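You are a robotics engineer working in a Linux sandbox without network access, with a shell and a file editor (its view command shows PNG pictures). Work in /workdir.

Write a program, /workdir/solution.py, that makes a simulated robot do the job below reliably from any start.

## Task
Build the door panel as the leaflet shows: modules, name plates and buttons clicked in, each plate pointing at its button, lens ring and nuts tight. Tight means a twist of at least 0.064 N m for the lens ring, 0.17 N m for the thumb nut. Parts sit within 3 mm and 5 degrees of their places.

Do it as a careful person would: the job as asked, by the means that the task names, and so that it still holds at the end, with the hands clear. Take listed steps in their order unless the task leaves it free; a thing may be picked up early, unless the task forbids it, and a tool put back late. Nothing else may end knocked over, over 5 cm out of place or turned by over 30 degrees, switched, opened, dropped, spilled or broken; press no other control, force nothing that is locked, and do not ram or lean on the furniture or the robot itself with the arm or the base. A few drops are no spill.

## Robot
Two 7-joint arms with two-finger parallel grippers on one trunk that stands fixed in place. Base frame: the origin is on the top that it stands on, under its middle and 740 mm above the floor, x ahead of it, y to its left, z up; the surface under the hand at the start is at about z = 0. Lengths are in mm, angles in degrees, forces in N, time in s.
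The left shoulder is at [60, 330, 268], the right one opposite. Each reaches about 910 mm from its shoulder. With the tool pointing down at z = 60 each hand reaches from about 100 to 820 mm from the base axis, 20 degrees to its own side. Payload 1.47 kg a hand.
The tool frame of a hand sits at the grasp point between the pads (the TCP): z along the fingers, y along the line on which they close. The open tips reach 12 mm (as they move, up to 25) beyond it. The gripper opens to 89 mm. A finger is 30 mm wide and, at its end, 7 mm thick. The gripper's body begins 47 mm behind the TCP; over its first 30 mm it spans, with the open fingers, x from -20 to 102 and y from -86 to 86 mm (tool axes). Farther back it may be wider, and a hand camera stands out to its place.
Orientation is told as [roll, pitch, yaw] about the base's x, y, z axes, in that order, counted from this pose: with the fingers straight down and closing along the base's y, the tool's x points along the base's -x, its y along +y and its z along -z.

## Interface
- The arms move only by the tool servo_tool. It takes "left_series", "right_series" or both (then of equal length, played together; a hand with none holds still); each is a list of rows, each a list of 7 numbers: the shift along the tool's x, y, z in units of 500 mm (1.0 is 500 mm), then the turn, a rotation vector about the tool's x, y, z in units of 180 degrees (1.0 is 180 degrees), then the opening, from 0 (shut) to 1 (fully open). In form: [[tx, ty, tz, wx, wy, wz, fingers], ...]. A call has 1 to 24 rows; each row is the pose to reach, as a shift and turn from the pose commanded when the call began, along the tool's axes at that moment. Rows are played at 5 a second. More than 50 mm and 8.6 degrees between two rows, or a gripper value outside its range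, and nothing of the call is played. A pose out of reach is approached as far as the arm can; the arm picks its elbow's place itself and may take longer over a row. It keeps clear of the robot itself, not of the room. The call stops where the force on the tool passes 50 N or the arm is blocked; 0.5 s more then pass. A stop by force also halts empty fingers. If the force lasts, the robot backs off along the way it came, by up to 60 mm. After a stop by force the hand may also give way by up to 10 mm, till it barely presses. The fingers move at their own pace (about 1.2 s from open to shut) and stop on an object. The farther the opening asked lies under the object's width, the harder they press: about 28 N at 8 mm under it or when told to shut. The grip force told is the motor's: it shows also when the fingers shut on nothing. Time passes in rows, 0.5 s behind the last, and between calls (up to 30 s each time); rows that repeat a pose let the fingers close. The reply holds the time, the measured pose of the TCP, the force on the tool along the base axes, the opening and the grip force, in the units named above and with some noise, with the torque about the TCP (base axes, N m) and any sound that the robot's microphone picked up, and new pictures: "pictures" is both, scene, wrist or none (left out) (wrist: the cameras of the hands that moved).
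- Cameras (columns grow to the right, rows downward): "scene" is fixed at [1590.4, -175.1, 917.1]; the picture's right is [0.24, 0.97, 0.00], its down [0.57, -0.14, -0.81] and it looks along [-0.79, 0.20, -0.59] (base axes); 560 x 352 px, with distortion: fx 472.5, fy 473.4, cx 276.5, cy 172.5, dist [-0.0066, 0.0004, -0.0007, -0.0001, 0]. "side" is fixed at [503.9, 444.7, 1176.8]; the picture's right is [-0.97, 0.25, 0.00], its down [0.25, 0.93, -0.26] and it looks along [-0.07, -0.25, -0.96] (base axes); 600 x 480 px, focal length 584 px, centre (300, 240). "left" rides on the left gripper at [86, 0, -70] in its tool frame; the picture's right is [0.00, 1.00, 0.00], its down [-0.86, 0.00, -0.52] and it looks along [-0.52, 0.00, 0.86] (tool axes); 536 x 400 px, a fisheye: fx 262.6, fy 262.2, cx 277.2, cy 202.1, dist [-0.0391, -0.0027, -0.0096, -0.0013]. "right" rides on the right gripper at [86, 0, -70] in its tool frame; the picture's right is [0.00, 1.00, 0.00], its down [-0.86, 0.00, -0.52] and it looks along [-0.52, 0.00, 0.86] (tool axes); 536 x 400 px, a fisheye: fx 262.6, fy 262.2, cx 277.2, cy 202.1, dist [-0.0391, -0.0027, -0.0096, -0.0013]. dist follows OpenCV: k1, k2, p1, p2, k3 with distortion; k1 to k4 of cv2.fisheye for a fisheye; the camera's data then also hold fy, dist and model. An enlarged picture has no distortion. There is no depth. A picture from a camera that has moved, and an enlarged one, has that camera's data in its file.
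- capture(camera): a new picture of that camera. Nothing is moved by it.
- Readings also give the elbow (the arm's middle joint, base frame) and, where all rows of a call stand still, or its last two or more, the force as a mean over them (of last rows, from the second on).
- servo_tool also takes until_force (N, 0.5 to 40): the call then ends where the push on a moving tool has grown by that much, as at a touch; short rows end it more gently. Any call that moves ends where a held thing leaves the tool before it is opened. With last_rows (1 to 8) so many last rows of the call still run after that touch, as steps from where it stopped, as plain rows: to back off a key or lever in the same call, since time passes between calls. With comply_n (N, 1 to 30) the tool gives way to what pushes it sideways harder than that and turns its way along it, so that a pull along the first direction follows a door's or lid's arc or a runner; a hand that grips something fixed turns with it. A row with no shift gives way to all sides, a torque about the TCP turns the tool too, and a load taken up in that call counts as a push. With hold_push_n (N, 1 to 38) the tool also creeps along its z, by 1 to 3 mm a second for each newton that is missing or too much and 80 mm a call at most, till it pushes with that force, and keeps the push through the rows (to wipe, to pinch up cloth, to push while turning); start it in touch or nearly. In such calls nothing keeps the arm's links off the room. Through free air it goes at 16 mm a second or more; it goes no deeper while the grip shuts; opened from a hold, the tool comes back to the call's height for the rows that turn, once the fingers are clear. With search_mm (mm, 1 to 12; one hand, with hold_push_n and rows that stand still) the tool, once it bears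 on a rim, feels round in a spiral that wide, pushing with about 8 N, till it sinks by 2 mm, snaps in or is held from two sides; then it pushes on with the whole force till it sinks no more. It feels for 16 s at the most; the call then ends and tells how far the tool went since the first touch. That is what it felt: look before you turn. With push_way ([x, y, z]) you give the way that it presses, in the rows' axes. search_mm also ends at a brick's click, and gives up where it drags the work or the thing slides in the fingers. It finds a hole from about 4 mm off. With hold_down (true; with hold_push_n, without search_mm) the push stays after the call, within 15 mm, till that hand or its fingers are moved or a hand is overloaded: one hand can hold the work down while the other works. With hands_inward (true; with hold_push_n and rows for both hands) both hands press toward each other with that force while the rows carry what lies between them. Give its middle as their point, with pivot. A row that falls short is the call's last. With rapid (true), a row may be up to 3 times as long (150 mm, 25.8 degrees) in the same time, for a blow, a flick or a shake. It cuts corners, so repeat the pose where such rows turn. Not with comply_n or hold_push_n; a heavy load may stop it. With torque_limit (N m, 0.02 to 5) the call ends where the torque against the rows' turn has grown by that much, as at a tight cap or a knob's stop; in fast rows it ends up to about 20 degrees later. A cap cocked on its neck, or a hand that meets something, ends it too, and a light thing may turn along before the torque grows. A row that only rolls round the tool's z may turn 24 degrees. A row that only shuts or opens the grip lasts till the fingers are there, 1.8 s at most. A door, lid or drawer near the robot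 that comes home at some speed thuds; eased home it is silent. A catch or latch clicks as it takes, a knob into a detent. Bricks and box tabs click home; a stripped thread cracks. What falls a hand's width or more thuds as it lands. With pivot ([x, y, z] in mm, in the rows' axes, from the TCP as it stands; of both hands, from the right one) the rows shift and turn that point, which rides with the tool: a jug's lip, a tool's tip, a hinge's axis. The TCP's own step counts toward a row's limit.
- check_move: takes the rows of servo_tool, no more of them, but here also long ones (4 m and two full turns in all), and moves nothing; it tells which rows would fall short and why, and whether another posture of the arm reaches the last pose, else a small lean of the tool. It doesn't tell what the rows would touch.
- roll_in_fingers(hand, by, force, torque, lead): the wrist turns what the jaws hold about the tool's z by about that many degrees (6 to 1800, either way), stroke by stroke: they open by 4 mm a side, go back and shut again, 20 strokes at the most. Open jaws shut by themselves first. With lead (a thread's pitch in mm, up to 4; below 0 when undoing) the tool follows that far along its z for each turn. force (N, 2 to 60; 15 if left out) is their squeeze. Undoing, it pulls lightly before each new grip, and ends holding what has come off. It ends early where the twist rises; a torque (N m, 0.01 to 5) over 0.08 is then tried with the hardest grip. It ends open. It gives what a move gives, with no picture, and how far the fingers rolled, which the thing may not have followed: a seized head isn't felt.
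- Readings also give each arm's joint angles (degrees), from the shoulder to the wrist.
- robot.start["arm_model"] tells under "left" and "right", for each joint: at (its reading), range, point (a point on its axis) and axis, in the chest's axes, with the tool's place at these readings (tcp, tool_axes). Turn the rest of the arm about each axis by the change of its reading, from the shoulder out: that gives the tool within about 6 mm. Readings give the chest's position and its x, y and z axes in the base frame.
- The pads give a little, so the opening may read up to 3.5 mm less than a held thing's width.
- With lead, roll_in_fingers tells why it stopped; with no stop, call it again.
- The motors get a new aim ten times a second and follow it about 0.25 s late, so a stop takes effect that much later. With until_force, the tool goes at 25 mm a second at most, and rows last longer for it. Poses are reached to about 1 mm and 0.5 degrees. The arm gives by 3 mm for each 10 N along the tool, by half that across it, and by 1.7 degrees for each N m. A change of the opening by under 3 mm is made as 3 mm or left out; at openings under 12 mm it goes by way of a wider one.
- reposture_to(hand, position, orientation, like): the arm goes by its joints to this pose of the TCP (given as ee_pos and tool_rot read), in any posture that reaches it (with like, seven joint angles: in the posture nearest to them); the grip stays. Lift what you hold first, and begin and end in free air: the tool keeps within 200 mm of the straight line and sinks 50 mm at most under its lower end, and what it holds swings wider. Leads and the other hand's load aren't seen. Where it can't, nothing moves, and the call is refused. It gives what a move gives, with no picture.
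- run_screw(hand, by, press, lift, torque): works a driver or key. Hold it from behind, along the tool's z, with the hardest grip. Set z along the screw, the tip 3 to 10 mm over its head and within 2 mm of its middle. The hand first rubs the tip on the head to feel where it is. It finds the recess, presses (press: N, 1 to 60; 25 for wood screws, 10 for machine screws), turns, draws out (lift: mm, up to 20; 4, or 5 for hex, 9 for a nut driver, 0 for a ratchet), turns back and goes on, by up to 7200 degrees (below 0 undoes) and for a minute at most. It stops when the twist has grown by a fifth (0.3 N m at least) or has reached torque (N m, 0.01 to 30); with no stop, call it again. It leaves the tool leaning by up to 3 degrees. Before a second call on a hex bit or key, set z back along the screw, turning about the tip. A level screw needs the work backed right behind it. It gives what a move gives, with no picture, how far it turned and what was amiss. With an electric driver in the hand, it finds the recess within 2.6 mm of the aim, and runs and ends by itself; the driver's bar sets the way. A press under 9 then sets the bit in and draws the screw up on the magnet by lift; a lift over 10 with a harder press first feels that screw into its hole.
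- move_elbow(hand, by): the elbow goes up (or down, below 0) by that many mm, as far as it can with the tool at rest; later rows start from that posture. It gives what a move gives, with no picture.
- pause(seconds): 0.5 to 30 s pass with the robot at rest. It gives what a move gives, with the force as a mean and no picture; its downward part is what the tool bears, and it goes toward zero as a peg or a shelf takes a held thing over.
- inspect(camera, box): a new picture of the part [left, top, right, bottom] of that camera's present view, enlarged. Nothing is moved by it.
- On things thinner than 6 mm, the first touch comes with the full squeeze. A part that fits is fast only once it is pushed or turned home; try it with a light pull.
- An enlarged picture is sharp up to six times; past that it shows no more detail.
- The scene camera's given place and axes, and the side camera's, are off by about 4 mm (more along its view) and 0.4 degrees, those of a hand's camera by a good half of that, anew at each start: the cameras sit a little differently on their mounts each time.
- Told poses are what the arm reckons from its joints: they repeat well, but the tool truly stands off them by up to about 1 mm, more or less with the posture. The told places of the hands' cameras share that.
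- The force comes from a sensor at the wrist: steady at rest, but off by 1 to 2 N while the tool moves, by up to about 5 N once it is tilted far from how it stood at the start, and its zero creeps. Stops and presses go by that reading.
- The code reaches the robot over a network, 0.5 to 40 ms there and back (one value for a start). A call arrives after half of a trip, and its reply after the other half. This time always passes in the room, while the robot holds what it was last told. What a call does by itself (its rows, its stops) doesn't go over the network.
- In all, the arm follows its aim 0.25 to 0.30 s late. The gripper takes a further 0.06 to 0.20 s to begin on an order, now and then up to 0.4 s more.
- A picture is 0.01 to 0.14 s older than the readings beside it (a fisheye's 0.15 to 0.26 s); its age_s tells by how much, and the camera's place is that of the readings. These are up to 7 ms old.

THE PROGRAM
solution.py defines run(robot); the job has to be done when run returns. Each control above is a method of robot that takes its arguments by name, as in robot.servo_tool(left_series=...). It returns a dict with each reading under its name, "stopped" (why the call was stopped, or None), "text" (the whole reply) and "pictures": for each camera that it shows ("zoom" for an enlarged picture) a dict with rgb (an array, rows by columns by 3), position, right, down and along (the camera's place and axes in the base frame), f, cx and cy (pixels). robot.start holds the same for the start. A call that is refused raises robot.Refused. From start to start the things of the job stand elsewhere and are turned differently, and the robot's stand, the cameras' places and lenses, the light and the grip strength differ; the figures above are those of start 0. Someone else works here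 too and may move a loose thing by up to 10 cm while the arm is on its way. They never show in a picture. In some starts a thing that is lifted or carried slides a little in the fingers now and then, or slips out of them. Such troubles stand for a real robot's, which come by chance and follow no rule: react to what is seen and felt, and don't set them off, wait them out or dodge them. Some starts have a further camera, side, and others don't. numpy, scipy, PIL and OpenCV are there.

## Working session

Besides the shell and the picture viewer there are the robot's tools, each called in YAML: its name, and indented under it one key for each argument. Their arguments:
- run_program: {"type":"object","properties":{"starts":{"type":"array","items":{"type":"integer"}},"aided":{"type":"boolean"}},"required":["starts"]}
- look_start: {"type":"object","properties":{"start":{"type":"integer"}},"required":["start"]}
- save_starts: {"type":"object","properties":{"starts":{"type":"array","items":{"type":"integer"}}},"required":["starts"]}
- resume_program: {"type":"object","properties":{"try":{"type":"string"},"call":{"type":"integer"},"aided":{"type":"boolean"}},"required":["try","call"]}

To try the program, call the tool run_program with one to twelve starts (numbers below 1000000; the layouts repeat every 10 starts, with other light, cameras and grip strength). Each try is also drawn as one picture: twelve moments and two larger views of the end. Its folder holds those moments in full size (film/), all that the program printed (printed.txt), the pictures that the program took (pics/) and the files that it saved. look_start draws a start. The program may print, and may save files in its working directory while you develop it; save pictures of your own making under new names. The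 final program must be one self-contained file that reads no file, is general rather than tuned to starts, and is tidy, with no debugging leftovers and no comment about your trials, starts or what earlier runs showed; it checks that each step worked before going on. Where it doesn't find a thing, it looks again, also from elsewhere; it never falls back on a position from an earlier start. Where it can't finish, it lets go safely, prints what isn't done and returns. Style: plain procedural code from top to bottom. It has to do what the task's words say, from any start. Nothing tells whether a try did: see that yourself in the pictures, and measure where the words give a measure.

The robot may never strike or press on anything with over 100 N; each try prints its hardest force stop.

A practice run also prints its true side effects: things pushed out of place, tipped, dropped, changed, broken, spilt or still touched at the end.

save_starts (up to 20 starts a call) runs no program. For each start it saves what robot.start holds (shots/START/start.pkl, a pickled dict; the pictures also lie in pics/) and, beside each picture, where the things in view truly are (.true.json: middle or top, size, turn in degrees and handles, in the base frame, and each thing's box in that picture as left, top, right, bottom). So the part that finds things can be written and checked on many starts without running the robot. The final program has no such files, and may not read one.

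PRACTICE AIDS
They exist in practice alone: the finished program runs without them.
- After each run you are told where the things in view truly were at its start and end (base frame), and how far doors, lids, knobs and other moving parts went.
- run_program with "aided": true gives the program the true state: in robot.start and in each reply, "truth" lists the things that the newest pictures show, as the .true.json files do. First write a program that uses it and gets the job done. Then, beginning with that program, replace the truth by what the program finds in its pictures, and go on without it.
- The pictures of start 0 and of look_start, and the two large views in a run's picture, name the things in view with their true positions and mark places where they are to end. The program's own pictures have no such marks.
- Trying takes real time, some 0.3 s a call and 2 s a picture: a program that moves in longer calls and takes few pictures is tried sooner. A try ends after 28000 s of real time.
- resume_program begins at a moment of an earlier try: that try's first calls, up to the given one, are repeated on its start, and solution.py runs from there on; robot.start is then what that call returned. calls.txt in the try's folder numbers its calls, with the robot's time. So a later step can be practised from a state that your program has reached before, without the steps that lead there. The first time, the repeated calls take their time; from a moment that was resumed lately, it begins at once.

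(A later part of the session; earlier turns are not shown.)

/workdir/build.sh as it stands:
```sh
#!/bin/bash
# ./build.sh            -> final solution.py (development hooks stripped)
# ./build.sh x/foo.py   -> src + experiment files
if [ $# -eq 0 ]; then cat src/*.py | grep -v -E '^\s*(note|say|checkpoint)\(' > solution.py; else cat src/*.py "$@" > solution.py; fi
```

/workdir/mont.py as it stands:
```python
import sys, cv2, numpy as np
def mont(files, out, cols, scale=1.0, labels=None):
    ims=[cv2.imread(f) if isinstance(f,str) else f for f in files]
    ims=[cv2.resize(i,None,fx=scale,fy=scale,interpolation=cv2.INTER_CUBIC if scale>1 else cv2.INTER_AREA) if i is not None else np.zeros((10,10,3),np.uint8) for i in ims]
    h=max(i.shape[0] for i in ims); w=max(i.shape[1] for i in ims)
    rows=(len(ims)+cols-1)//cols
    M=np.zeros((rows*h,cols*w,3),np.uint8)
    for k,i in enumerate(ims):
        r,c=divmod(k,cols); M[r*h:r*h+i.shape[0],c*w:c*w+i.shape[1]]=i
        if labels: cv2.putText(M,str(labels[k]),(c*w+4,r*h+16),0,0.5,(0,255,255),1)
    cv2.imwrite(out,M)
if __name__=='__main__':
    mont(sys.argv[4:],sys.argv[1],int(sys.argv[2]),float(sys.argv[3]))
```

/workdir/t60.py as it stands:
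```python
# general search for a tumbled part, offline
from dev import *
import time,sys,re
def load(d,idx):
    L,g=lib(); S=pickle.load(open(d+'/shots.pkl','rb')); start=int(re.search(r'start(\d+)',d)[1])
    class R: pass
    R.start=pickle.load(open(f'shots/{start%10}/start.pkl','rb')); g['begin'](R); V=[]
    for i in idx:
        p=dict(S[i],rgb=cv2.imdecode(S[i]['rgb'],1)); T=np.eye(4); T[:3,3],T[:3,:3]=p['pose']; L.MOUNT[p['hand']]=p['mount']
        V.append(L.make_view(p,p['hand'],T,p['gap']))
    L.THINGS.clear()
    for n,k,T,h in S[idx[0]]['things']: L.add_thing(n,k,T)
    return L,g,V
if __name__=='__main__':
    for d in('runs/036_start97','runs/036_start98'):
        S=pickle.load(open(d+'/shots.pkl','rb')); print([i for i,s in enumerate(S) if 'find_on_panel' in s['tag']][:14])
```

```bash
cd /workdir && cp solution.py /tmp/sol_dev_backup.py && ./build.sh && diff old/sol_046.py solution.py; awk 'length>120' solution.py | head; wc -l solution.py
```

```text
221c221
< MAT_TOP, PANEL_TOP = 8.0, 30.0
---
> MAT_TOP, PANEL_TOP, SLOT_PITCH = 8.0, 30.0, 5.0
233c233,234
<         row for x in range(-15, 16, 5) for row in outline(rectangle(x - 1.1, x + 1.1, -19, 19), 30.3, -1, step=5)]),
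---
>         row for x in SLOT_PITCH * np.arange(-3, 4)
>         for row in outline(rectangle(x - 1.1, x + 1.1, -19, 19), 30.3, -1, step=5)]),
1169c1170
<     return cv2.distanceTransform(1 - covered, cv2.DIST_L2, 5) * CELL <= margin
---
>     return cv2.distanceTransform(1 - covered, cv2.DIST_L2, 5) <= margin / CELL
1282,1283c1283,1289
< def aside(T):
<     return pose([(0, 0, 0), (2, 0, 0), (-2, 0, 0), (0, 2, 0), (0, -2, 0)]) @ T
---
> def slot_shifts(kind, T):
>     """For the speaker, the poses one slot to either side, where most of its edges fit too."""
>     return [T @ pose((x, 0, 0)) for x in (-SLOT_PITCH, SLOT_PITCH) if kind == "speaker"]
> 
> 
> def aside(kind, T):
>     return [*pose([(0, 0, 0), (2, 0, 0), (-2, 0, 0), (0, 2, 0), (0, -2, 0)]) @ T, *slot_shifts(kind, T)]
1291c1297
<     return [*aside(T), *(other for other in turned if other[2, 2] > min(T[2, 2] - 0.3, -0.7))]
---
>     return aside(kind, T) + [other for other in turned if other[2, 2] > min(T[2, 2] - 0.3, -0.7)]
1668c1674
<     starts = [T for way in ways for T in aside(way)]
---
>     starts = [T for way in ways for T in aside(kind, way)]
1748,1749c1754,1756
<     fits = [fit(form, thing["pose"], views, slack, (1.5, 1, 0.7, 0.5, 0.5))]
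<     scores = [edge_score(form, fits[0], views)]
---
>     starts = [thing["pose"], *slot_shifts(thing["kind"], thing["pose"])]
>     fits = [fit(form, T, views, slack, (1.5, 1, 0.7, 0.5, 0.5)) for T in starts]
>     scores = [edge_score(form, T, views) - 0.05 * (k > 0) for k, T in enumerate(fits)]
1753c1760
<         scores += [edge_score(form, T, views) - 0.01 for T in fits[1:]]
---
>         scores += [edge_score(form, T, views) - 0.01 for T in fits[len(starts):]]
2227 solution.py
```

```bash
cd /workdir && cat t78.py | head -40; nproc; ls runs | grep -E '^04[3-6]' | tr '\n' ' '
```

```text
from t68 import *
for d in sys.argv[1:]:
    L,g,C,W,things=survey(d); L.THINGS.clear(); s=int(re.search(r'start(\d+)',d)[1])
    for n,k,T,h in things:
        if k not in L.RESTS or k=='panel': L.add_thing(n,k,T)
    g['note']=lambda n,t,m,T:t.update(merit=m)
    t=time.time(); left=L.find_parts(NAMES,W,*L.TABLE)
    print(d[5:],round(time.time()-t),'s left',left,compare(L,L.THINGS,s),flush=True)
2
043_start150 043_start151 043_start152 043_start153 043_start154 043_start155 043_start156 043_start157 043_start159 044_start150 045_start160 045_start161 045_start162 045_start163 045_start164 045_start165 045_start166 045_start167 045_start168 045_start169 046_start170 046_start171 046_start172 046_start173 046_start174 046_start175 046_start176 046_start177 046_start178 046_start179 
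```

```bash
cd /workdir && sed -n 1275,1345p solution.py; sed -n 1655,1775p solution.py
```

```text
    form, fits = SHAPES[kind], []
    for T in starts:
        plumb = np.abs(T[2, :3]) > 0.999
        slack = (3, 3, 3, *np.where(plumb | ~plumb.any(), 8, lean))
        fits.append(fit(form, T, views, slack, (3, 2, 1.5, 1, 0.7, 0.5), others))
    return max(((merit_of(kind, T, views, others), kind, T) for T in fits), key=lambda option: option[0])


def slot_shifts(kind, T):
    """For the speaker, the poses one slot to either side, where most of its edges fit too."""
    return [T @ pose((x, 0, 0)) for x in (-SLOT_PITCH, SLOT_PITCH) if kind == "speaker"]


def aside(kind, T):
    return [*pose([(0, 0, 0), (2, 0, 0), (-2, 0, 0), (0, 2, 0), (0, -2, 0)]) @ T, *slot_shifts(kind, T)]


def nearby(kind, T):
    """Poses that a fit may have missed: a little aside or askew, the other way round, or the right way up."""
    middle, size = pose(SHAPES[kind]["middle"] * UP), SHAPES[kind]["size"]
    askew = np.diag(np.minimum(450 / np.sqrt(size @ size - size ** 2), 12))
    turned = T @ middle @ pose(turn=np.r_[180 * np.eye(3), askew, -askew]) @ inverse(middle)
    return aside(kind, T) + [other for other in turned if other[2, 2] > min(T[2, 2] - 0.3, -0.7)]


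def polished(kind, T, views, lean=1):
    """The merit and pose of the best fit near a first one."""
    merit = 0
    for _ in range(3):
        before, (merit, _, T) = merit, best_fit(kind, nearby(kind, T), views, screens(), lean)
        if not before + 0.02 < merit < 0.45 or merit < 0.15:
            break
    return merit, T


def fits_in(kind, views, layer, grid, filled, effort):
    """The likeliest poses of a kind of part on a grid, some for each way to lie, with their merit."""
    form, others = SHAPES[kind], screens()
    for up in RESTS[kind]:
        peaks = [T for T, _ in search(form, ways_to_lie(kind, up, (-MAT_TOP, 0)), layer, grid, filled)[:30]]
        peaks = panel()["pose"] @ np.reshape(peaks, (-1, 4, 4))
        peaks = peaks[clearance(form, peaks, others) > -3][:1 + effort ** 2]
        for T, turn in product(peaks, {period_of(kind, up) * k / 2 / effort for k in range(2 * effort)}):
            level = turned_about(T, apply(T, form["middle"] * UP), turn * UP)
            tilted = propped(form, level)
            starts = [level, tilted] if np.abs(tilted - level)[2].max() > 0.02 else [level]
            yield best_fit(kind, starts, views, others, effort ** 3)


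def find_parts(names, wide, low, high):
    """Looks for the named parts in a region of the panel's frame and adds them; returns the names left."""
    names, views, grid = list(names), [], cells(low, high)
    for (group, area), (least, effort) in product(((LARGE, 700), (SMALL, 130)), ((0.45, 1), (0.29, 2))):
        kinds, options = sorted({name.split()[-1] for name in names} & set(group)), []
        if not kinds:
            continue
        filled = clutter(wide, grid, screens())
        patches = sorted(blobs(filled, grid, area), key=lambda blob: blob[:, 0].mean())
        spots = [apply(panel()["pose"], blob[::len(blob) // 30 + 1] + 8 * UP) for blob in patches]
        study(spots, views)
        for blob, points in zip(patches, spots):
            sharp, window = sharp_views(points, views)[:3], cells(blob.min(0)[:2] - 20, blob.max(0)[:2] + 20)
            layer = edge_maps(sharp, panel()["pose"], window, screens(), fine=3)
            inside = sample(filled.astype(np.float32), (window - grid[0, 0])[..., :2] / CELL)
            longest = 1.5 * length(np.ptp(blob, axis=0)) + 10
            fits = [option for kind in kinds if sharp and SHAPES[kind]["size"].max() < longest
                    for option in fits_in(kind, sharp, layer, window, inside, effort)]
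            for _, kind, T in sorted(fits, key=lambda option: -option[0])[:6]:
                merit, T = polished(kind, T, sharp)
                options.append((merit, name_of(kind, T, sharp), levelled(kind, T)))
        for merit, name, T in sorted(options, key=lambda option: -option[0]):

def find_lost():
    """Looks for the parts that are not where they were."""
    lost = [thing for thing in THINGS if thing.get("lost")]
    THINGS[:] = [thing for thing in THINGS if not thing.get("lost")]
    for thing in lost:
        find_again(thing["name"], centre(thing), thing["tried"])


def confirm(hand, thing):
    """Fits a resting part anew from where the hand waits, and makes sure that it is still there."""
    kind, form, others = thing["kind"], thing["form"], screens(thing)
    views = [photo(hand, corners_of(thing), 15)]
    if seen(views[0], apply(thing["pose"], form["points"]), others).mean() < 0.4:
        return
    plumb = np.arange(3) == np.argmax(np.abs(thing["pose"][2, :3]))
    slack = np.r_[np.where(plumb, 0.3, 3), np.where(plumb, 8, 0.5)]
    over = thing["pose"] @ pose(form["middle"]) @ DOWN @ pose(-form["middle"])
    ways = either_way(kind, thing["pose"]) if PERIOD[kind] else (thing["pose"], over)
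    starts = [T for way in ways for T in aside(kind, way)]
    fits = np.array([fit(form, T, views, slack, (2, 1.5, 1, 0.7, 0.5, 0.5), others) for T in starts])
    turned = length(turn_of(inverse(thing["pose"]) @ fits)) > 90
    faint = (kind == "nut") & (fits[:, 2, 2] < -0.7)  # a nut on its dome shows few of its edges
    scores = [edge_score(form, T, views, others) for T in fits] - 0.04 * turned + 0.08 * faint
    if max(scores) < (0.15 if thing.get("found_again") else 0.3):
        thing["lost"] = True
        raise Trouble(f"the {thing['name']} is not where it was")
    name, thing["pose"] = thing["name"], fits[np.argmax(scores)]
    thing["name"] = name_of(kind, thing["pose"], views)
    if thing["name"] != name:
        raise Trouble(f"what seemed to be the {name} is the {thing['name']}")
    if turned[np.argmax(scores)]:
        raise Trouble(f"the {name} lies the other way round")


def grip(hand, thing, hold, width, spare=10, run_up=30):
    """Goes in from where the hand waits, and closes the fingers on a thing."""
    aim = thing["pose"] @ hold
    if not set_elbow(hand, [backed(aim, run_up), aim]):
        raise Trouble(f"the {hand} arm has no room to take the {thing['name']}")
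    glide(hand, backed(aim, run_up))
    if not touch(hand, aim, 5, 4):
        settle(hand, aim, 0.9)
    if length(tool(hand)[:3, 3] - aim[:3, 3]) > 2.5:
        thing["margin"] += 1.5
        raise Trouble(f"the fingers met something on the way to the {thing['name']}")
    set_fingers(hand, max(width - spare, 0))
    if not max(width - 0.4 * spare, 1) < gap(hand) < width + 0.4 * spare - 2:
        set_fingers(hand, opening_for(width, spare))
        thing["lost"] = True
        raise Trouble(f"the fingers did not close on the {thing['name']}")
    off = (inverse(aim) @ tool(hand))[:3, 3] * (1, 0, 1)
    thing.update(hand=hand, width=min(width, round(gap(hand) + 0.5)), hold=hold @ pose(off), found_again=False)


def take(plan):
    """Grips a part as planned."""
    hand, thing = plan["hand"], plan["thing"]
    thing["pose"] = plan["start"]
    thing["tried"].append((hand, plan["start"] @ plan["hold"]))
    go(hand, hover(thing["pose"] @ plan["hold"]), opening_for(plan["width"], 10))
    confirm(hand, thing)
    grip(hand, thing, plan["hold"], plan["width"], 55 if plan["rough"] else 10)


def lift_out(hand):
    """Lifts the held part and brings it in from the table's edge, over which it could fall."""
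    glide(hand, lifted(tool(hand), 70))
    x, y, _ = apply(inverse(panel()["pose"]), centre(held(hand)))
    if y < SAFE_Y - 10:
        inward = panel()["pose"][:3, :3] @ (np.clip(-x, y - SAFE_Y, SAFE_Y - y), SAFE_Y - y, 0)
        travel(hand, pose(inward) @ tool(hand))


def drag_free(thing):
    """Drags a part that no hand can take to where one can."""
    plan = plan_drag(thing)
    if not plan:
        raise Trouble(f"no hand can take the {thing['name']}")
    hand, start, end = plan
    go(hand, hover(start), 0)
    if not set_elbow(hand, [start, end]):
        raise Trouble(f"the {hand} arm has no room to drag the {thing['name']}")
    thing["lost"] = True
    glide(hand, backed(start, 30))
    glide(hand, lifted(start, 5), 10)
    if touch(hand, lifted(start, -4), 3, 1):
        play(hand, np.linspace(0, end - start, 21) + tool(hand), hold_push_n=6, push_way=downward(hand))
    glide(hand, lifted(tool(hand), 5), 10)
    glide(hand, hover(tool(hand)), 15)
    find_lost()


def measure(hand, thing):
    """Fits a held part anew, since it may have shifted between the fingers."""
    form, views = thing["form"], [photo(hand, corners_of(thing), 8)]
    pinched = np.arange(3) == np.argmax(np.abs(thing["hold"][:3, 1]))
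    plumb = np.arange(3) == np.argmax(np.abs(thing["pose"][2, :3]))
    slack = np.r_[np.where(pinched | plumb, 0.35, 1), np.where(pinched, 3, 0.5)]
    starts = [thing["pose"], *slot_shifts(thing["kind"], thing["pose"])]
    fits = [fit(form, T, views, slack, (1.5, 1, 0.7, 0.5, 0.5)) for T in starts]
    scores = [edge_score(form, T, views) - 0.05 * (k > 0) for k, T in enumerate(fits)]
    if scores[0] < 0.35 or length(apply(fits[0], form["middle"]) - centre(thing)) > 1.2:
        slack = np.r_[np.where(pinched, 0.3, np.where(plumb, 5, 0.7)), np.where(pinched, 10, 1)]
        fits += [fit(form, T, views, slack, (3, 2, 1.5, 1, 0.7, 0.5, 0.5)) for T in lifted(thing["pose"], (0, -3, -6))]
        scores += [edge_score(form, T, views) - 0.01 for T in fits[len(starts):]]
    if max(scores) > 0.15:
        thing.update(pose=fits[np.argmax(scores)], hold=inverse(fits[np.argmax(scores)]) @ tool(hand))


def let_go(hand, spare=6):
    """Opens the fingers and draws the hand back."""
    thing = held(hand)
    thing["hand"] = None
    set_fingers(hand, opening_for(thing["width"], spare))
    glide(hand, backed(tool(hand), 30), 15)


def put_down(hand, goal):
    """Lowers the held part onto the mat or table and leaves it there."""
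    thing = held(hand)
```

```bash
cd /workdir && (timeout 540 python3 t78.py runs/045_start160 runs/043_start150 runs/045_start168 > /tmp/t78.txt 2>&1 &) ; timeout 540 python3 t35.py 0 2>&1 | tail -5 | cut -c1-300; sleep 5; cut -c1-700 /tmp/t78.txt
```

```text
== 0
   drag green plate right
  sim 739 calls 262 cpu 45
```

```bash
cd /workdir && sleep 45; cut -c1-700 /tmp/t78.txt; pgrep -f t78.py
```

```text
17430
17435
```

```bash
cd /workdir && for i in $(seq 1 50); do pgrep -f "python3 t78.py" >/dev/null || break; sleep 10; done; cut -c1-700 /tmp/t78.txt
```

```text
045_start160 154 s left [] cam:0.67 rea:0.63 blo:0.56 rai:0.51 blo:0.48 spe:0.45[!!d[ 2.3 -3.5  5.4] tilt3/11 dy1] rai:0.38 rin:0.62 nut:0.58 nut:0.57 whi:0.57 but:0.54 yel:0.53 but:0.52 but:0.51 gre:0.46
043_start150 210 s left [] rea:0.72 cam:0.63 spe:0.60 rai:0.52 blo:0.50 blo:0.46 rai:0.39 rin:0.60 but:0.53 nut:0.53 whi:0.51 nut:0.50 but:0.49 but:0.48 yel:0.46 gre:0.46
Traceback (most recent call last):
  File "/workdir/t78.py", line 3, in <module>
    L,g,C,W,things=survey(d); L.THINGS.clear(); s=int(re.search(r'start(\d+)',d)[1])
                   ~~~~~~^^^
  File "/workdir/t68.py", line 5, in survey
    S=pickle.load(open(d+'/shots.pkl','rb')); n=next(i for i,s in enumerate(S) if s['tag'].startswith('confirm'))
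                                                ~~~~^^^^^^^^^^^^^^^^^^^^^^^^^^^^^^^^^^^^^^^^^^^^^^^^^^^^^^^^^^^^^
StopIteration
```

```bash
cd /workdir && cat t68.py | head -30; grep -n "def load\|def lib\|src/" dev.py | head; ./lg.py runs/045_start160 2>/dev/null | grep -i speaker | head -12 | cut -c1-260
```

```text
# initial survey offline from stored views: t68.py RUN...
from t60 import *
np.set_printoptions(suppress=True,linewidth=200)
def survey(d):
    S=pickle.load(open(d+'/shots.pkl','rb')); n=next(i for i,s in enumerate(S) if s['tag'].startswith('confirm'))
    close=[i for i in range(n) if 'find_parts' in S[i]['tag']]; wide=[i for i in range(close[0]) if S[i]['tag'].startswith(('overview','calibrate'))]
    if any('leaflet' in s['tag'] or 'ridge' in s['tag'] for s in S[:n]): wide=wide[-24:]
    for i in wide: S[i]['mount']=S[close[-1]]['mount'] if S[i]['hand']==S[close[-1]]['hand'] else next((S[j]['mount'] for j in close if S[j]['hand']==S[i]['hand']),S[i]['mount'])
    L,g,V=load(d,close+wide)
    for h in L.HANDS: L.MOUNT[h]=next(s['mount'] for s in S[close[0]:] if s['hand']==h)
    C,W=V[:len(close)],V[len(close):]
    def study(spots,views):
        if not views: views+=C
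    g['study']=study
    return L,g,C,W,S[n]['things']
if __name__=='__main__':
  for d in sys.argv[1:]:
    L,g,C,W,things=survey(d); s=int(re.search(r'start(\d+)',d)[1]); got=[L.apply(T,L.SHAPES[k]['middle']) for n,k,T,h in things if k in L.RESTS]
    print(d,[(x['name'],x['centre'],x['tilt'],x['yaw']) for x in layout(s) if min(L.length(np.array(got)-x['centre']))>5])
3:def lib(*names):
5:    for f in sorted(glob.glob('src/*.py')):
   185 speaker 0.45 d[ 725.6 -297.9 9.7] r[ -2.1 2.1 -34.9]
speaker t=350 right c1.3 w54 A[ 3 662 53 -10 -9 -38] B[ 37 495 67 -15 -2 -82]
```

```bash
cd /workdir && ./build.sh && cp solution.py old/sol_047.py && python3 -m py_compile solution.py && (python3 -m pyflakes solution.py 2>&1 | head -5); grep -n -E "pickle|open\(|note\(|say\(|checkpoint|truth" solution.py; awk 'length>120' solution.py | wc -l
```

```text
python3.13: No module named pyflakes
0
```

run_program:
  starts: [180,181,182,183,184,185,186,187,188,189]
  aided: false

```text
start 180: the program ran to its end; ended at 1435 s after 714 calls; force stops 0; side effects: none; picture: runs/047_start180/film.png
truly, at the start (base frame, mm): side rail middle [494.0, 70.0, 23.0], turned 135.0 degrees; end block middle [174.0, 449.0, 10.0], turned -173.0 degrees; side rail middle [603.0, 110.0, 20.0], turned 147.0 degrees; end block middle [403.0, 329.0, 10.0], turned -125.0 degrees; camera module middle [550.0, -263.0, 24.0], turned -177.0 degrees; speaker module middle [724.0, -294.0, 19.0], turned 144.0 degrees; reader module middle [625.0, -130.0, 23.0], turned 138.0 degrees; lens ring middle [718.0, -204.0, 14.0], turned 111.0 degrees; white name plate middle [146.0, 178.0, 16.0], turned 90.0 degrees; call button middle [300.0, 153.0, 16.0], turned 153.0 degrees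; yellow name plate middle [237.0, 131.0, 16.0], turned 135.0 degrees; call button middle [244.0, 186.0, 16.0], turned 96.0 degrees; green name plate middle [85.0, 6.0, 8.0], turned 23.0 degrees; call button middle [167.0, 259.0, 16.0], turned -46.0 degrees; thumb nut middle [211.0, 317.0, 16.0], turned -88.0 degrees; thumb nut middle [236.0, 356.0, 16.0], turned 149.0 degrees
truly, at the end (base frame, mm): side rail middle [399.0, -25.0, 53.0], turned 135.0 degrees; end block middle [523.0, -99.0, 48.0], turned -45.0 degrees; side rail middle [450.0, 24.0, 53.0], turned -45.0 degrees; end block middle [326.0, 98.0, 48.0], turned 135.0 degrees; camera module middle [496.0, -72.0, 38.0], turned 135.0 degrees; speaker module middle [459.0, -35.0, 35.0], turned 135.0 degrees; reader module middle [428.0, -4.0, 35.0], turned 135.0 degrees; lens ring middle [496.0, -72.0, 56.0], turned 136.0 degrees; white name plate middle [405.0, 34.0, 46.0], turned 135.0 degrees; call button middle [361.0, 38.0, 46.0], turned 85.0 degrees; yellow name plate middle [381.0, 58.0, 46.0], turned 135.0 degrees; call button middle [385.0, 14.0, 46.0], turned 88.0 degrees; green name plate middle [357.0, 82.0, 46.0], turned 134.0 degrees; call button middle [337.0, 62.0, 46.0], turned 59.0 degrees; thumb nut middle [322.0, 101.0, 66.0], turned -133.0 degrees; thumb nut middle [526.0, -102.0, 66.0], turned 84.0 degrees
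Trying again: the reader did not click in

start 181: the program ran to its end; ended at 1672 s after 757 calls; force stops 0; side effects: none; picture: runs/047_start181/film.png
truly, at the start (base frame, mm): side rail middle [494.0, 70.0, 23.0], turned 135.0 degrees; end block middle [410.0, 304.0, 16.0], turned 123.0 degrees; side rail middle [610.0, 72.0, 23.0], turned -26.0 degrees; end block middle [291.0, 303.0, 18.0], turned 135.0 degrees; camera module middle [580.0, -191.0, 26.0], turned 135.0 degrees; speaker module middle [500.0, -300.0, 15.0], turned 2.0 degrees; reader module middle [641.0, -119.0, 23.0], turned -149.0 degrees; lens ring middle [701.0, -214.0, 14.0], turned -59.0 degrees; white name plate middle [65.0, 210.0, 9.0], turned 65.0 degrees; call button middle [290.0, 167.0, 16.0], turned 42.0 degrees; yellow name plate middle [237.0, 131.0, 16.0], turned 135.0 degrees; call button middle [242.0, 257.0, 16.0], turned -54.0 degrees; green name plate middle [194.0, 173.0, 16.0], turned 135.0 degrees; call button middle [151.0, 269.0, 16.0], turned -112.0 degrees; thumb nut middle [228.0, 313.0, 16.0], turned -117.0 degrees; thumb nut middle [258.0, 415.0, 11.0], turned -141.0 degrees
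truly, at the end (base frame, mm): side rail middle [400.0, -26.0, 53.0], turned 135.0 degrees; end block middle [522.0, -99.0, 48.0], turned -45.0 degrees; side rail middle [449.0, 24.0, 53.0], turned -45.0 degrees; end block middle [326.0, 98.0, 48.0], turned 135.0 degrees; camera module middle [496.0, -72.0, 38.0], turned 134.0 degrees; speaker module middle [459.0, -35.0, 35.0], turned -45.0 degrees; reader module middle [428.0, -4.0, 35.0], turned 135.0 degrees; lens ring middle [496.0, -72.0, 56.0], turned 10.0 degrees; white name plate middle [405.0, 34.0, 46.0], turned 135.0 degrees; call button middle [337.0, 62.0, 46.0], turned -38.0 degrees; yellow name plate middle [381.0, 58.0, 46.0], turned 134.0 degrees; call button middle [361.0, 38.0, 46.0], turned -54.0 degrees; green name plate middle [357.0, 82.0, 46.0], turned 136.0 degrees; call button middle [385.0, 14.0, 46.0], turned -44.0 degrees; thumb nut middle [322.0, 101.0, 66.0], turned -178.0 degrees; thumb nut middle [526.0, -102.0, 66.0], turned -71.0 degrees

start 182: the program ran to its end; ended at 1389 s after 656 calls; force stops 0; side effects: none; picture: runs/047_start182/film.png
truly, at the start (base frame, mm): side rail middle [494.0, 70.0, 23.0], turned 135.0 degrees; end block middle [477.0, 153.0, 18.0], turned -142.0 degrees; side rail middle [649.0, 69.0, 15.0], turned -40.0 degrees; end block middle [291.0, 303.0, 18.0], turned 135.0 degrees; camera module middle [578.0, -223.0, 26.0], turned -39.0 degrees; speaker module middle [608.0, -330.0, 20.0], turned 145.0 degrees; reader module middle [697.0, -91.0, 23.0], turned -168.0 degrees; lens ring middle [693.0, -198.0, 14.0], turned 25.0 degrees; white name plate middle [105.0, 186.0, 13.0], turned 90.0 degrees; call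 button middle [283.0, 177.0, 16.0], turned 135.0 degrees; yellow name plate middle [237.0, 131.0, 16.0], turned 135.0 degrees; call button middle [240.0, 219.0, 16.0], turned 135.0 degrees; green name plate middle [194.0, 173.0, 16.0], turned 135.0 degrees; call button middle [163.0, 258.0, 16.0], turned 59.0 degrees; thumb nut middle [201.0, 324.0, 16.0], turned 128.0 degrees; thumb nut middle [391.0, 310.0, 9.0], turned -63.0 degrees
truly, at the end (base frame, mm): side rail middle [400.0, -26.0, 53.0], turned 135.0 degrees; end block middle [523.0, -100.0, 48.0], turned -45.0 degrees; side rail middle [449.0, 25.0, 53.0], turned -45.0 degrees; end block middle [326.0, 99.0, 48.0], turned 135.0 degrees; camera module middle [496.0, -72.0, 38.0], turned -46.0 degrees; speaker module middle [459.0, -35.0, 35.0], turned 135.0 degrees; reader module middle [427.0, -4.0, 35.0], turned 135.0 degrees; lens ring middle [496.0, -72.0, 56.0], turned 70.0 degrees; white name plate middle [405.0, 34.0, 46.0], turned 135.0 degrees; call button middle [385.0, 14.0, 46.0], turned 50.0 degrees; yellow name plate middle [381.0, 58.0, 46.0], turned 135.0 degrees; call button middle [337.0, 62.0, 46.0], turned 176.0 degrees; green name plate middle [357.0, 82.0, 46.0], turned 136.0 degrees; call button middle [361.0, 38.0, 46.0], turned 119.0 degrees; thumb nut middle [322.0, 101.0, 66.0], turned 82.0 degrees; thumb nut middle [526.0, -102.0, 66.0], turned -165.0 degrees

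start 183: the program ran to its end; ended at 1516 s after 723 calls; force stops 0; side effects: none; picture: runs/047_start183/film.png
truly, at the start (base frame, mm): side rail middle [582.0, 101.0, 15.0], turned 139.0 degrees; end block middle [247.0, 413.0, 10.0], turned 46.0 degrees; side rail middle [482.0, 53.0, 23.0], turned 107.0 degrees; end block middle [412.0, 227.0, 16.0], turned 124.0 degrees; camera module middle [552.0, -286.0, 26.0], turned 154.0 degrees; speaker module middle [592.0, -369.0, 21.0], turned -137.0 degrees; reader module middle [645.0, -102.0, 23.0], turned -176.0 degrees; lens ring middle [671.0, -196.0, 14.0], turned -54.0 degrees; white name plate middle [53.0, 157.0, 9.0], turned 146.0 degrees; call button middle [272.0, 146.0, 16.0], turned -51.0 degrees; yellow name plate middle [202.0, 95.0, 16.0], turned 135.0 degrees; call button middle [206.0, 156.0, 16.0], turned -38.0 degrees; green name plate middle [159.0, 138.0, 16.0], turned 135.0 degrees; call button middle [160.0, 191.0, 16.0], turned -155.0 degrees; thumb nut middle [216.0, 255.0, 16.0], turned 10.0 degrees; thumb nut middle [199.0, 354.0, 9.0], turned -68.0 degrees
truly, at the end (base frame, mm): side rail middle [414.0, -12.0, 53.0], turned -45.0 degrees; end block middle [290.0, 63.0, 48.0], turned 135.0 degrees; side rail middle [365.0, -61.0, 53.0], turned 135.0 degrees; end block middle [488.0, -135.0, 48.0], turned -45.0 degrees; camera module middle [461.0, -107.0, 38.0], turned 134.0 degrees; speaker module middle [424.0, -70.0, 35.0], turned 135.0 degrees; reader module middle [392.0, -40.0, 35.0], turned 135.0 degrees; lens ring middle [461.0, -107.0, 56.0], turned 61.0 degrees; white name plate middle [370.0, -1.0, 46.0], turned 135.0 degrees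; call button middle [302.0, 27.0, 46.0], turned -77.0 degrees; yellow name plate middle [346.0, 23.0, 46.0], turned 135.0 degrees; call button middle [326.0, 3.0, 46.0], turned -52.0 degrees; green name plate middle [321.0, 47.0, 46.0], turned 135.0 degrees; call button middle [350.0, -21.0, 46.0], turned 172.0 degrees; thumb nut middle [287.0, 66.0, 66.0], turned 11.0 degrees; thumb nut middle [491.0, -137.0, 66.0], turned 148.0 degrees

start 184: the program ran to its end; ended at 1517 s after 767 calls; force stops 0; side effects: none; picture: runs/047_start184/film.png
truly, at the start (base frame, mm): side rail middle [494.0, 0.0, 23.0], turned 135.0 degrees; end block middle [416.0, 234.0, 10.0], turned 46.0 degrees; side rail middle [611.0, 17.0, 21.0], turned 127.0 degrees; end block middle [307.0, 275.0, 18.0], turned -82.0 degrees; camera module middle [578.0, -311.0, 26.0], turned -149.0 degrees; speaker module middle [484.0, -431.0, 15.0], turned -71.0 degrees; reader module middle [647.0, -148.0, 23.0], turned -81.0 degrees; lens ring middle [708.0, -224.0, 14.0], turned -55.0 degrees; white name plate middle [67.0, 72.0, 8.0], turned -141.0 degrees; call button middle [294.0, 132.0, 16.0], turned 146.0 degrees; yellow name plate middle [237.0, 60.0, 16.0], turned 135.0 degrees; call button middle [252.0, 153.0, 16.0], turned -149.0 degrees; green name plate middle [194.0, 103.0, 16.0], turned 135.0 degrees; call button middle [166.0, 200.0, 16.0], turned 14.0 degrees; thumb nut middle [210.0, 264.0, 16.0], turned -96.0 degrees; thumb nut middle [182.0, 314.0, 8.0], turned -31.0 degrees
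truly, at the end (base frame, mm): side rail middle [399.0, -95.0, 53.0], turned 135.0 degrees; end block middle [523.0, -168.0, 48.0], turned -45.0 degrees; side rail middle [448.0, -46.0, 53.0], turned -45.0 degrees; end block middle [326.0, 28.0, 48.0], turned 135.0 degrees; camera module middle [495.0, -142.0, 38.0], turned 134.0 degrees; speaker module middle [458.0, -105.0, 35.0], turned 135.0 degrees; reader module middle [427.0, -74.0, 35.0], turned 135.0 degrees; lens ring middle [496.0, -142.0, 56.0], turned -20.0 degrees; white name plate middle [404.0, -36.0, 46.0], turned 135.0 degrees; call button middle [337.0, -8.0, 46.0], turned 79.0 degrees; yellow name plate middle [380.0, -12.0, 46.0], turned 135.0 degrees; call button middle [361.0, -32.0, 46.0], turned -122.0 degrees; green name plate middle [356.0, 12.0, 46.0], turned 135.0 degrees; call button middle [385.0, -56.0, 46.0], turned 45.0 degrees; thumb nut middle [322.0, 31.0, 66.0], turned 141.0 degrees; thumb nut middle [526.0, -172.0, 66.0], turned 16.0 degrees
Trying again: the fingers did not close on the speaker
Trying again: the block slipped out of the fingers
Trying again: the block slipped out of the fingers

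start 185: the program ran to its end; ended at 1816 s after 1015 calls; force stops 0; side effects: none; picture: runs/047_start185/film.png
truly, at the start (base frame, mm): side rail middle [421.0, 149.0, 23.0], turned -54.0 degrees; end block middle [441.0, 266.0, 16.0], turned 133.0 degrees; side rail middle [541.0, 124.0, 23.0], turned -40.0 degrees; end block middle [212.0, 454.0, 10.0], turned 86.0 degrees; camera module middle [531.0, -320.0, 18.0], turned 139.0 degrees; speaker module middle [684.0, -264.0, 23.0], turned -127.0 degrees; reader module middle [662.0, -113.0, 23.0], turned 132.0 degrees; lens ring middle [728.0, -177.0, 14.0], turned 135.0 degrees; white name plate middle [126.0, 209.0, 16.0], turned 32.0 degrees; call button middle [285.0, 230.0, 16.0], turned -9.0 degrees; yellow name plate middle [237.0, 131.0, 16.0], turned 135.0 degrees; call button middle [240.0, 219.0, 16.0], turned 135.0 degrees; green name plate middle [165.0, 185.0, 16.0], turned -68.0 degrees; call button middle [223.0, 266.0, 16.0], turned 148.0 degrees; thumb nut middle [223.0, 329.0, 16.0], turned 135.0 degrees; thumb nut middle [308.0, 420.0, 8.0], turned -113.0 degrees
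truly, at the end (base frame, mm): side rail middle [400.0, -26.0, 53.0], turned 135.0 degrees; end block middle [523.0, -99.0, 48.0], turned -45.0 degrees; side rail middle [450.0, 24.0, 53.0], turned -45.0 degrees; end block middle [326.0, 97.0, 48.0], turned 135.0 degrees; camera module middle [496.0, -72.0, 38.0], turned 134.0 degrees; speaker module middle [459.0, -35.0, 35.0], turned 135.0 degrees; reader module middle [428.0, -4.0, 35.0], turned 135.0 degrees; lens ring middle [496.0, -72.0, 56.0], turned 63.0 degrees; white name plate middle [405.0, 34.0, 46.0], turned 135.0 degrees; call button middle [361.0, 38.0, 46.0], turned -9.0 degrees; yellow name plate middle [381.0, 58.0, 46.0], turned 135.0 degrees; call button middle [385.0, 14.0, 46.0], turned 123.0 degrees; green name plate middle [357.0, 82.0, 46.0], turned 135.0 degrees; call button middle [337.0, 62.0, 46.0], turned -150.0 degrees; thumb nut middle [323.0, 101.0, 66.0], turned 29.0 degrees; thumb nut middle [526.0, -102.0, 66.0], turned 15.0 degrees
Trying again: the reader slipped out of the fingers

start 186: the program ran to its end; ended at 1583 s after 803 calls; force stops 0; side effects: none; picture: runs/047_start186/film.png
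truly, at the start (base frame, mm): side rail middle [333.0, 146.0, 23.0], turned 138.0 degrees; end block middle [350.0, 321.0, 10.0], turned -137.0 degrees; side rail middle [641.0, -44.0, 23.0], turned -76.0 degrees; end block middle [500.0, 155.0, 13.0], turned -146.0 degrees; camera module middle [458.0, -393.0, 18.0], turned -147.0 degrees; speaker module middle [791.0, -363.0, 15.0], turned -176.0 degrees; reader module middle [640.0, -227.0, 23.0], turned 91.0 degrees; lens ring middle [728.0, -247.0, 14.0], turned 135.0 degrees; white name plate middle [139.0, 145.0, 16.0], turned -43.0 degrees; call button middle [283.0, 106.0, 16.0], turned 135.0 degrees; yellow name plate middle [237.0, 60.0, 16.0], turned 135.0 degrees; call button middle [240.0, 149.0, 16.0], turned 135.0 degrees; green name plate middle [182.0, 93.0, 16.0], turned -103.0 degrees; call button middle [180.0, 208.0, 16.0], turned -148.0 degrees; thumb nut middle [223.0, 258.0, 16.0], turned 135.0 degrees; thumb nut middle [196.0, 317.0, 8.0], turned 117.0 degrees
truly, at the end (base frame, mm): side rail middle [399.0, -95.0, 53.0], turned 135.0 degrees; end block middle [326.0, 27.0, 48.0], turned 135.0 degrees; side rail middle [449.0, -46.0, 53.0], turned -45.0 degrees; end block middle [523.0, -170.0, 48.0], turned -46.0 degrees; camera module middle [496.0, -143.0, 38.0], turned -46.0 degrees; speaker module middle [459.0, -106.0, 35.0], turned 135.0 degrees; reader module middle [427.0, -75.0, 35.0], turned -45.0 degrees; lens ring middle [495.0, -143.0, 56.0], turned -142.0 degrees; white name plate middle [404.0, -37.0, 46.0], turned 135.0 degrees; call button middle [361.0, -32.0, 46.0], turned -142.0 degrees; yellow name plate middle [380.0, -13.0, 46.0], turned 135.0 degrees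; call button middle [337.0, -8.0, 46.0], turned 174.0 degrees; green name plate middle [356.0, 12.0, 46.0], turned 135.0 degrees; call button middle [385.0, -56.0, 46.0], turned -171.0 degrees; thumb nut middle [322.0, 31.0, 66.0], turned 3.0 degrees; thumb nut middle [526.0, -173.0, 66.0], turned 7.0 degrees
Trying again: the fingers met something on the way to the camera
Trying again: the camera is not where it was
Trying again: the fingers did not close on the ring
Trying again: the block slipped out of the fingers
Trying again: the fingers met something on the way to the nut
Trying again: the fingers met something on the way to the nut

start 187: the program ran to its end; ended at 1601 s after 869 calls; force stops 0; side effects: none; picture: runs/047_start187/film.png
truly, at the start (base frame, mm): side rail middle [494.0, 70.0, 23.0], turned 135.0 degrees; end block middle [444.0, 246.0, 18.0], turned -61.0 degrees; side rail middle [572.0, 110.0, 23.0], turned 112.0 degrees; end block middle [291.0, 303.0, 18.0], turned 135.0 degrees; camera module middle [580.0, -191.0, 26.0], turned 135.0 degrees; speaker module middle [635.0, -242.0, 23.0], turned -100.0 degrees; reader module middle [753.0, -88.0, 23.0], turned 122.0 degrees; lens ring middle [690.0, -161.0, 14.0], turned 45.0 degrees; white name plate middle [69.0, 124.0, 8.0], turned 36.0 degrees; call button middle [271.0, 182.0, 16.0], turned -165.0 degrees; yellow name plate middle [293.0, 141.0, 16.0], turned -70.0 degrees; call button middle [240.0, 219.0, 16.0], turned 135.0 degrees; green name plate middle [182.0, 182.0, 16.0], turned 63.0 degrees; call button middle [203.0, 291.0, 16.0], turned -154.0 degrees; thumb nut middle [221.0, 344.0, 16.0], turned 45.0 degrees; thumb nut middle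 [243.0, 382.0, 16.0], turned -15.0 degrees
truly, at the end (base frame, mm): side rail middle [400.0, -25.0, 53.0], turned 135.0 degrees; end block middle [523.0, -99.0, 48.0], turned -45.0 degrees; side rail middle [449.0, 24.0, 53.0], turned -45.0 degrees; end block middle [326.0, 98.0, 48.0], turned 135.0 degrees; camera module middle [496.0, -72.0, 38.0], turned 134.0 degrees; speaker module middle [459.0, -35.0, 35.0], turned 135.0 degrees; reader module middle [427.0, -4.0, 35.0], turned -45.0 degrees; lens ring middle [496.0, -72.0, 56.0], turned -21.0 degrees; white name plate middle [405.0, 34.0, 46.0], turned 136.0 degrees; call button middle [361.0, 38.0, 46.0], turned 68.0 degrees; yellow name plate middle [381.0, 58.0, 46.0], turned 135.0 degrees; call button middle [337.0, 63.0, 46.0], turned 92.0 degrees; green name plate middle [356.0, 82.0, 46.0], turned 135.0 degrees; call button middle [385.0, 14.0, 46.0], turned 158.0 degrees; thumb nut middle [322.0, 102.0, 66.0], turned -99.0 degrees; thumb nut middle [526.0, -102.0, 66.0], turned 142.0 degrees
Trying again: the fingers did not close on the white plate
Trying again: the right hand finds no free way
Trying again: the white plate slipped out of the fingers
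Trying again: the block slipped out of the fingers

start 188: the program ran to its end; ended at 1677 s after 923 calls; force stops 0; side effects: none; picture: runs/047_start188/film.png
truly, at the start (base frame, mm): side rail middle [733.0, -108.0, 23.0], turned 134.0 degrees; end block middle [398.0, 270.0, 18.0], turned 36.0 degrees; side rail middle [804.0, -55.0, 7.0], turned -45.0 degrees; end block middle [25.0, 134.0, 10.0], turned 43.0 degrees; camera module middle [588.0, -265.0, 26.0], turned -108.0 degrees; speaker module middle [654.0, -258.0, 23.0], turned 137.0 degrees; reader module middle [661.0, -109.0, 23.0], turned 135.0 degrees; lens ring middle [711.0, -164.0, 14.0], turned 44.0 degrees; white name plate middle [106.0, 48.0, 8.0], turned -45.0 degrees; call button middle [280.0, 199.0, 16.0], turned 14.0 degrees; yellow name plate middle [237.0, 131.0, 16.0], turned 135.0 degrees; call button middle [240.0, 219.0, 16.0], turned 135.0 degrees; green name plate middle [194.0, 173.0, 16.0], turned 135.0 degrees; call button middle [167.0, 280.0, 16.0], turned -35.0 degrees; thumb nut middle [212.0, 332.0, 16.0], turned -137.0 degrees; thumb nut middle [245.0, 421.0, 8.0], turned -88.0 degrees
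truly, at the end (base frame, mm): side rail middle [400.0, -25.0, 53.0], turned 135.0 degrees; end block middle [325.0, 98.0, 48.0], turned 136.0 degrees; side rail middle [449.0, 24.0, 53.0], turned -45.0 degrees; end block middle [523.0, -99.0, 48.0], turned -45.0 degrees; camera module middle [496.0, -72.0, 38.0], turned -46.0 degrees; speaker module middle [459.0, -35.0, 36.0], turned 135.0 degrees; reader module middle [427.0, -4.0, 35.0], turned 135.0 degrees; lens ring middle [496.0, -72.0, 56.0], turned -111.0 degrees; white name plate middle [405.0, 34.0, 46.0], turned 135.0 degrees; call button middle [337.0, 63.0, 46.0], turned 32.0 degrees; yellow name plate middle [381.0, 58.0, 46.0], turned 135.0 degrees; call button middle [361.0, 39.0, 46.0], turned 142.0 degrees; green name plate middle [356.0, 82.0, 46.0], turned 136.0 degrees; call button middle [385.0, 14.0, 46.0], turned 25.0 degrees; thumb nut middle [322.0, 102.0, 66.0], turned 68.0 degrees; thumb nut middle [526.0, -102.0, 66.0], turned -61.0 degrees

start 189: the program ran to its end; ended at 1577 s after 721 calls; force stops 0; side effects: none; picture: runs/047_start189/film.png
truly, at the start (base frame, mm): side rail middle [494.0, 0.0, 23.0], turned 135.0 degrees; end block middle [403.0, 152.0, 18.0], turned -57.0 degrees; side rail middle [634.0, 16.0, 20.0], turned -60.0 degrees; end block middle [375.0, 252.0, 17.0], turned 167.0 degrees; camera module middle [601.0, -271.0, 26.0], turned -95.0 degrees; speaker module middle [685.0, -437.0, 15.0], turned -50.0 degrees; reader module middle [749.0, -152.0, 23.0], turned -77.0 degrees; lens ring middle [716.0, -257.0, 14.0], turned 22.0 degrees; white name plate middle [101.0, 193.0, 12.0], turned 77.0 degrees; call button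 middle [285.0, 127.0, 16.0], turned -154.0 degrees; yellow name plate middle [237.0, 60.0, 16.0], turned 135.0 degrees; call button middle [220.0, 161.0, 16.0], turned -171.0 degrees; green name plate middle [103.0, -15.0, 8.0], turned -16.0 degrees; call button middle [193.0, 221.0, 16.0], turned -114.0 degrees; thumb nut middle [223.0, 258.0, 16.0], turned 135.0 degrees; thumb nut middle [207.0, 390.0, 8.0], turned 118.0 degrees
truly, at the end (base frame, mm): side rail middle [399.0, -96.0, 53.0], turned 135.0 degrees; end block middle [524.0, -170.0, 48.0], turned -47.0 degrees; side rail middle [449.0, -46.0, 53.0], turned -45.0 degrees; end block middle [325.0, 27.0, 48.0], turned 135.0 degrees; camera module middle [496.0, -143.0, 38.0], turned 134.0 degrees; speaker module middle [459.0, -106.0, 36.0], turned -45.0 degrees; reader module middle [427.0, -75.0, 35.0], turned 135.0 degrees; lens ring middle [496.0, -143.0, 56.0], turned -154.0 degrees; white name plate middle [405.0, -37.0, 46.0], turned 135.0 degrees; call button middle [361.0, -32.0, 46.0], turned 155.0 degrees; yellow name plate middle [381.0, -13.0, 46.0], turned 136.0 degrees; call button middle [337.0, -8.0, 46.0], turned 106.0 degrees; green name plate middle [357.0, 11.0, 46.0], turned 135.0 degrees; call button middle [385.0, -56.0, 46.0], turned -55.0 degrees; thumb nut middle [322.0, 31.0, 66.0], turned 100.0 degrees; thumb nut middle [526.0, -173.0, 66.0], turned -164.0 degrees
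```

```bash
cd /workdir && cmp solution.py old/sol_047.py && echo same; ls runs/047_start184 runs/047_start184/film; for s in 180 181 182 183 184 185 186 187 188 189; do echo "== $s"; cut -c1-160 runs/047_start$s/printed.txt | head -12; done; tail -5 runs/047_start184/calls.txt | cut -c1-250
```

```text
same
runs/047_start184:
calls.txt
film
film.png
pics
printed.txt
solution.py

runs/047_start184/film:
00_0s.png
01_34s.png
02_75s.png
03_113s.png
04_160s.png
05_282s.png
06_433s.png
07_658s.png
08_882s.png
09_1033s.png
10_1273s.png
11_1517s.png
== 180
Trying again: the reader did not click in
== 181
== 182
== 183
== 184
Trying again: the fingers did not close on the speaker
Trying again: the block slipped out of the fingers
Trying again: the block slipped out of the fingers
== 185
Trying again: the reader slipped out of the fingers
== 186
Trying again: the fingers met something on the way to the camera
Trying again: the camera is not where it was
Trying again: the fingers did not close on the ring
Trying again: the block slipped out of the fingers
Trying again: the fingers met something on the way to the nut
Trying again: the fingers met something on the way to the nut
== 187
Trying again: the fingers did not close on the white plate
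Trying again: the right hand finds no free way
Trying again: the white plate slipped out of the fingers
Trying again: the block slipped out of the fingers
== 188
== 189
761 1506.2 s inspect
762 1506.4 s check_move
763 1511.7 s servo_tool
764 1514.5 s servo_tool
765 1517.3 s reposture_to
```

```bash
cd /workdir && sed -n '/^def screw/,/^def run/p' solution.py | head -220; sed -n '/^def run/,$p' solution.py
```

```text
def screw(thing, seat):
    """Turns a ring or nut until it is tight."""
    if not thing["hand"]:
        plan = plan_move(thing, thing["pose"][None], 0, 14, True)
        if not plan:
            raise Trouble(f"no hand can turn the {thing['name']}")
        take(plan)
    (lead, torque), hand = THREADS[thing["kind"]], thing["hand"]
    thing["hand"], stops = None, 0
    for _ in range(8):
        reply = order("roll_in_fingers", hand=hand, by=1800, force=60 if stops else 15, torque=torque, lead=lead)
        slip = re.search(r"too hard.*?about ([\d.]+) N m", reply["text"])
        stops += "rose to the torque" in reply["text"] or bool(slip and float(slip[1]) > 0.8 * torque)
        if stops == 2 or gap(hand) < thing["width"] / 2:
            break
    OPENING[hand] = gap(hand)
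    glide(hand, backed(tool(hand), 30), 15)
    if stops < 2:
        raise Trouble(f"the {thing['name']} does not get tight")
    check_seat(hand, thing, seat, 2.5)


def bring(name, seats):
    """Fetches a part and sets it in; returns it and its seat. A part that is to be turned stays in the hand."""
    find_lost()
    hand, seat = fetch(name, seats)
    STATE["clicks"] = 0
    thing = set_in(hand, seat)
    thing["tried"] = []
    if thing["kind"] not in THREADS:
        let_go(hand)
        if STATE["clicks"] or thing["kind"] not in CLICKING:
            check_seat(hand, thing, seat, 2.5)
    return thing, seat


def install(name, seats):
    """Brings a part into its seat and makes it fast."""
    thing, seat = left_in_seat(name, seats) or bring(name, seats)
    if thing["kind"] in THREADS:
        screw(thing, seat)
    elif thing["kind"] in CLICKING and not STATE["clicks"]:
        press(thing, seat)
    thing.update(done=True, seat=seat, pose=panel()["pose"] @ seat)
    for other in neighbours(thing, -2):
        other["lost"] = True


def steps_left():
    """The leaflet's steps that are not yet done, each with the seats that are still free."""
    done, steps = [thing for thing in THINGS if thing["done"]], []
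    for name, seats in STEPS:
        free = [seat for seat in seats if all(length((thing["seat"] - seat)[:3, 3]) > 1 for thing in done)]
        if len(free) > sum(name == other for other, _ in steps) * (len(seats) - 1):
            steps.append((name, free))
    return steps


def persist(tries, step, *arguments):
    """Does a step. After a mishap the hands are freed and it is tried again, so many times in all."""
    for attempt in range(tries):
        try:
            for hand in HANDS if attempt else ():
                free_hand(hand)
            return step(*arguments)
        except MISHAPS as trouble:
            if attempt == tries - 1:
                raise
            print(f"Trying again: {trouble}")


def find_station(views):
    """Adds a round of wide views, and finds the leaflet and the panel in them."""
    views += overviews(SURVEY)
    T = None if things_of("leaflet") else find_leaflet(views)
    if T is not None:
        add_thing("leaflet", "leaflet", T)
    T = find_panel(views)
    if T is None:
        raise Trouble("the panel is not in sight")
    add_thing("panel", "panel", T)
    add_thing("mat", "mat", T)


def find_all_parts(views):
    missing = Counter(name for name, _ in STEPS) - Counter(thing["name"] for thing in THINGS)
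    for name in find_parts(missing.elements(), views, *TABLE):
        find_again(name, centre(panel()))


def look_around():
    """Finds the leaflet, the panel and the parts."""
    views = []
    persist(3, find_station, views)
    views = clear_panel(views)
    T = pose_of_axes(*sum(persist(3, calibrate, hand, views) for hand in ("right", "left"))[:3].T / 2)
    for thing in things_of("panel", "mat"):
        thing["pose"] = T
    persist(3, find_all_parts, views)


def run(robot):
def run(robot):
    begin(robot)
    try:
        for hand in HANDS:
            glide(hand, lifted(tool(hand), 400 - tool(hand)[2, 3]))
        for hand in HANDS:
            reposture(hand, ARM[hand]["home"], ARM[hand]["parked"][0])
        look_around()
        while steps_left():
            persist(8, install, *steps_left()[0])
        put_leaflet_back()
    except MISHAPS as trouble:
        print(f"Giving up: {trouble}. Parts not in place:", ", ".join(name for name, _ in steps_left()) or "none")
    for hand in HANDS:
        with suppress(*MISHAPS):
            free_hand(hand)
            park(hand)
```

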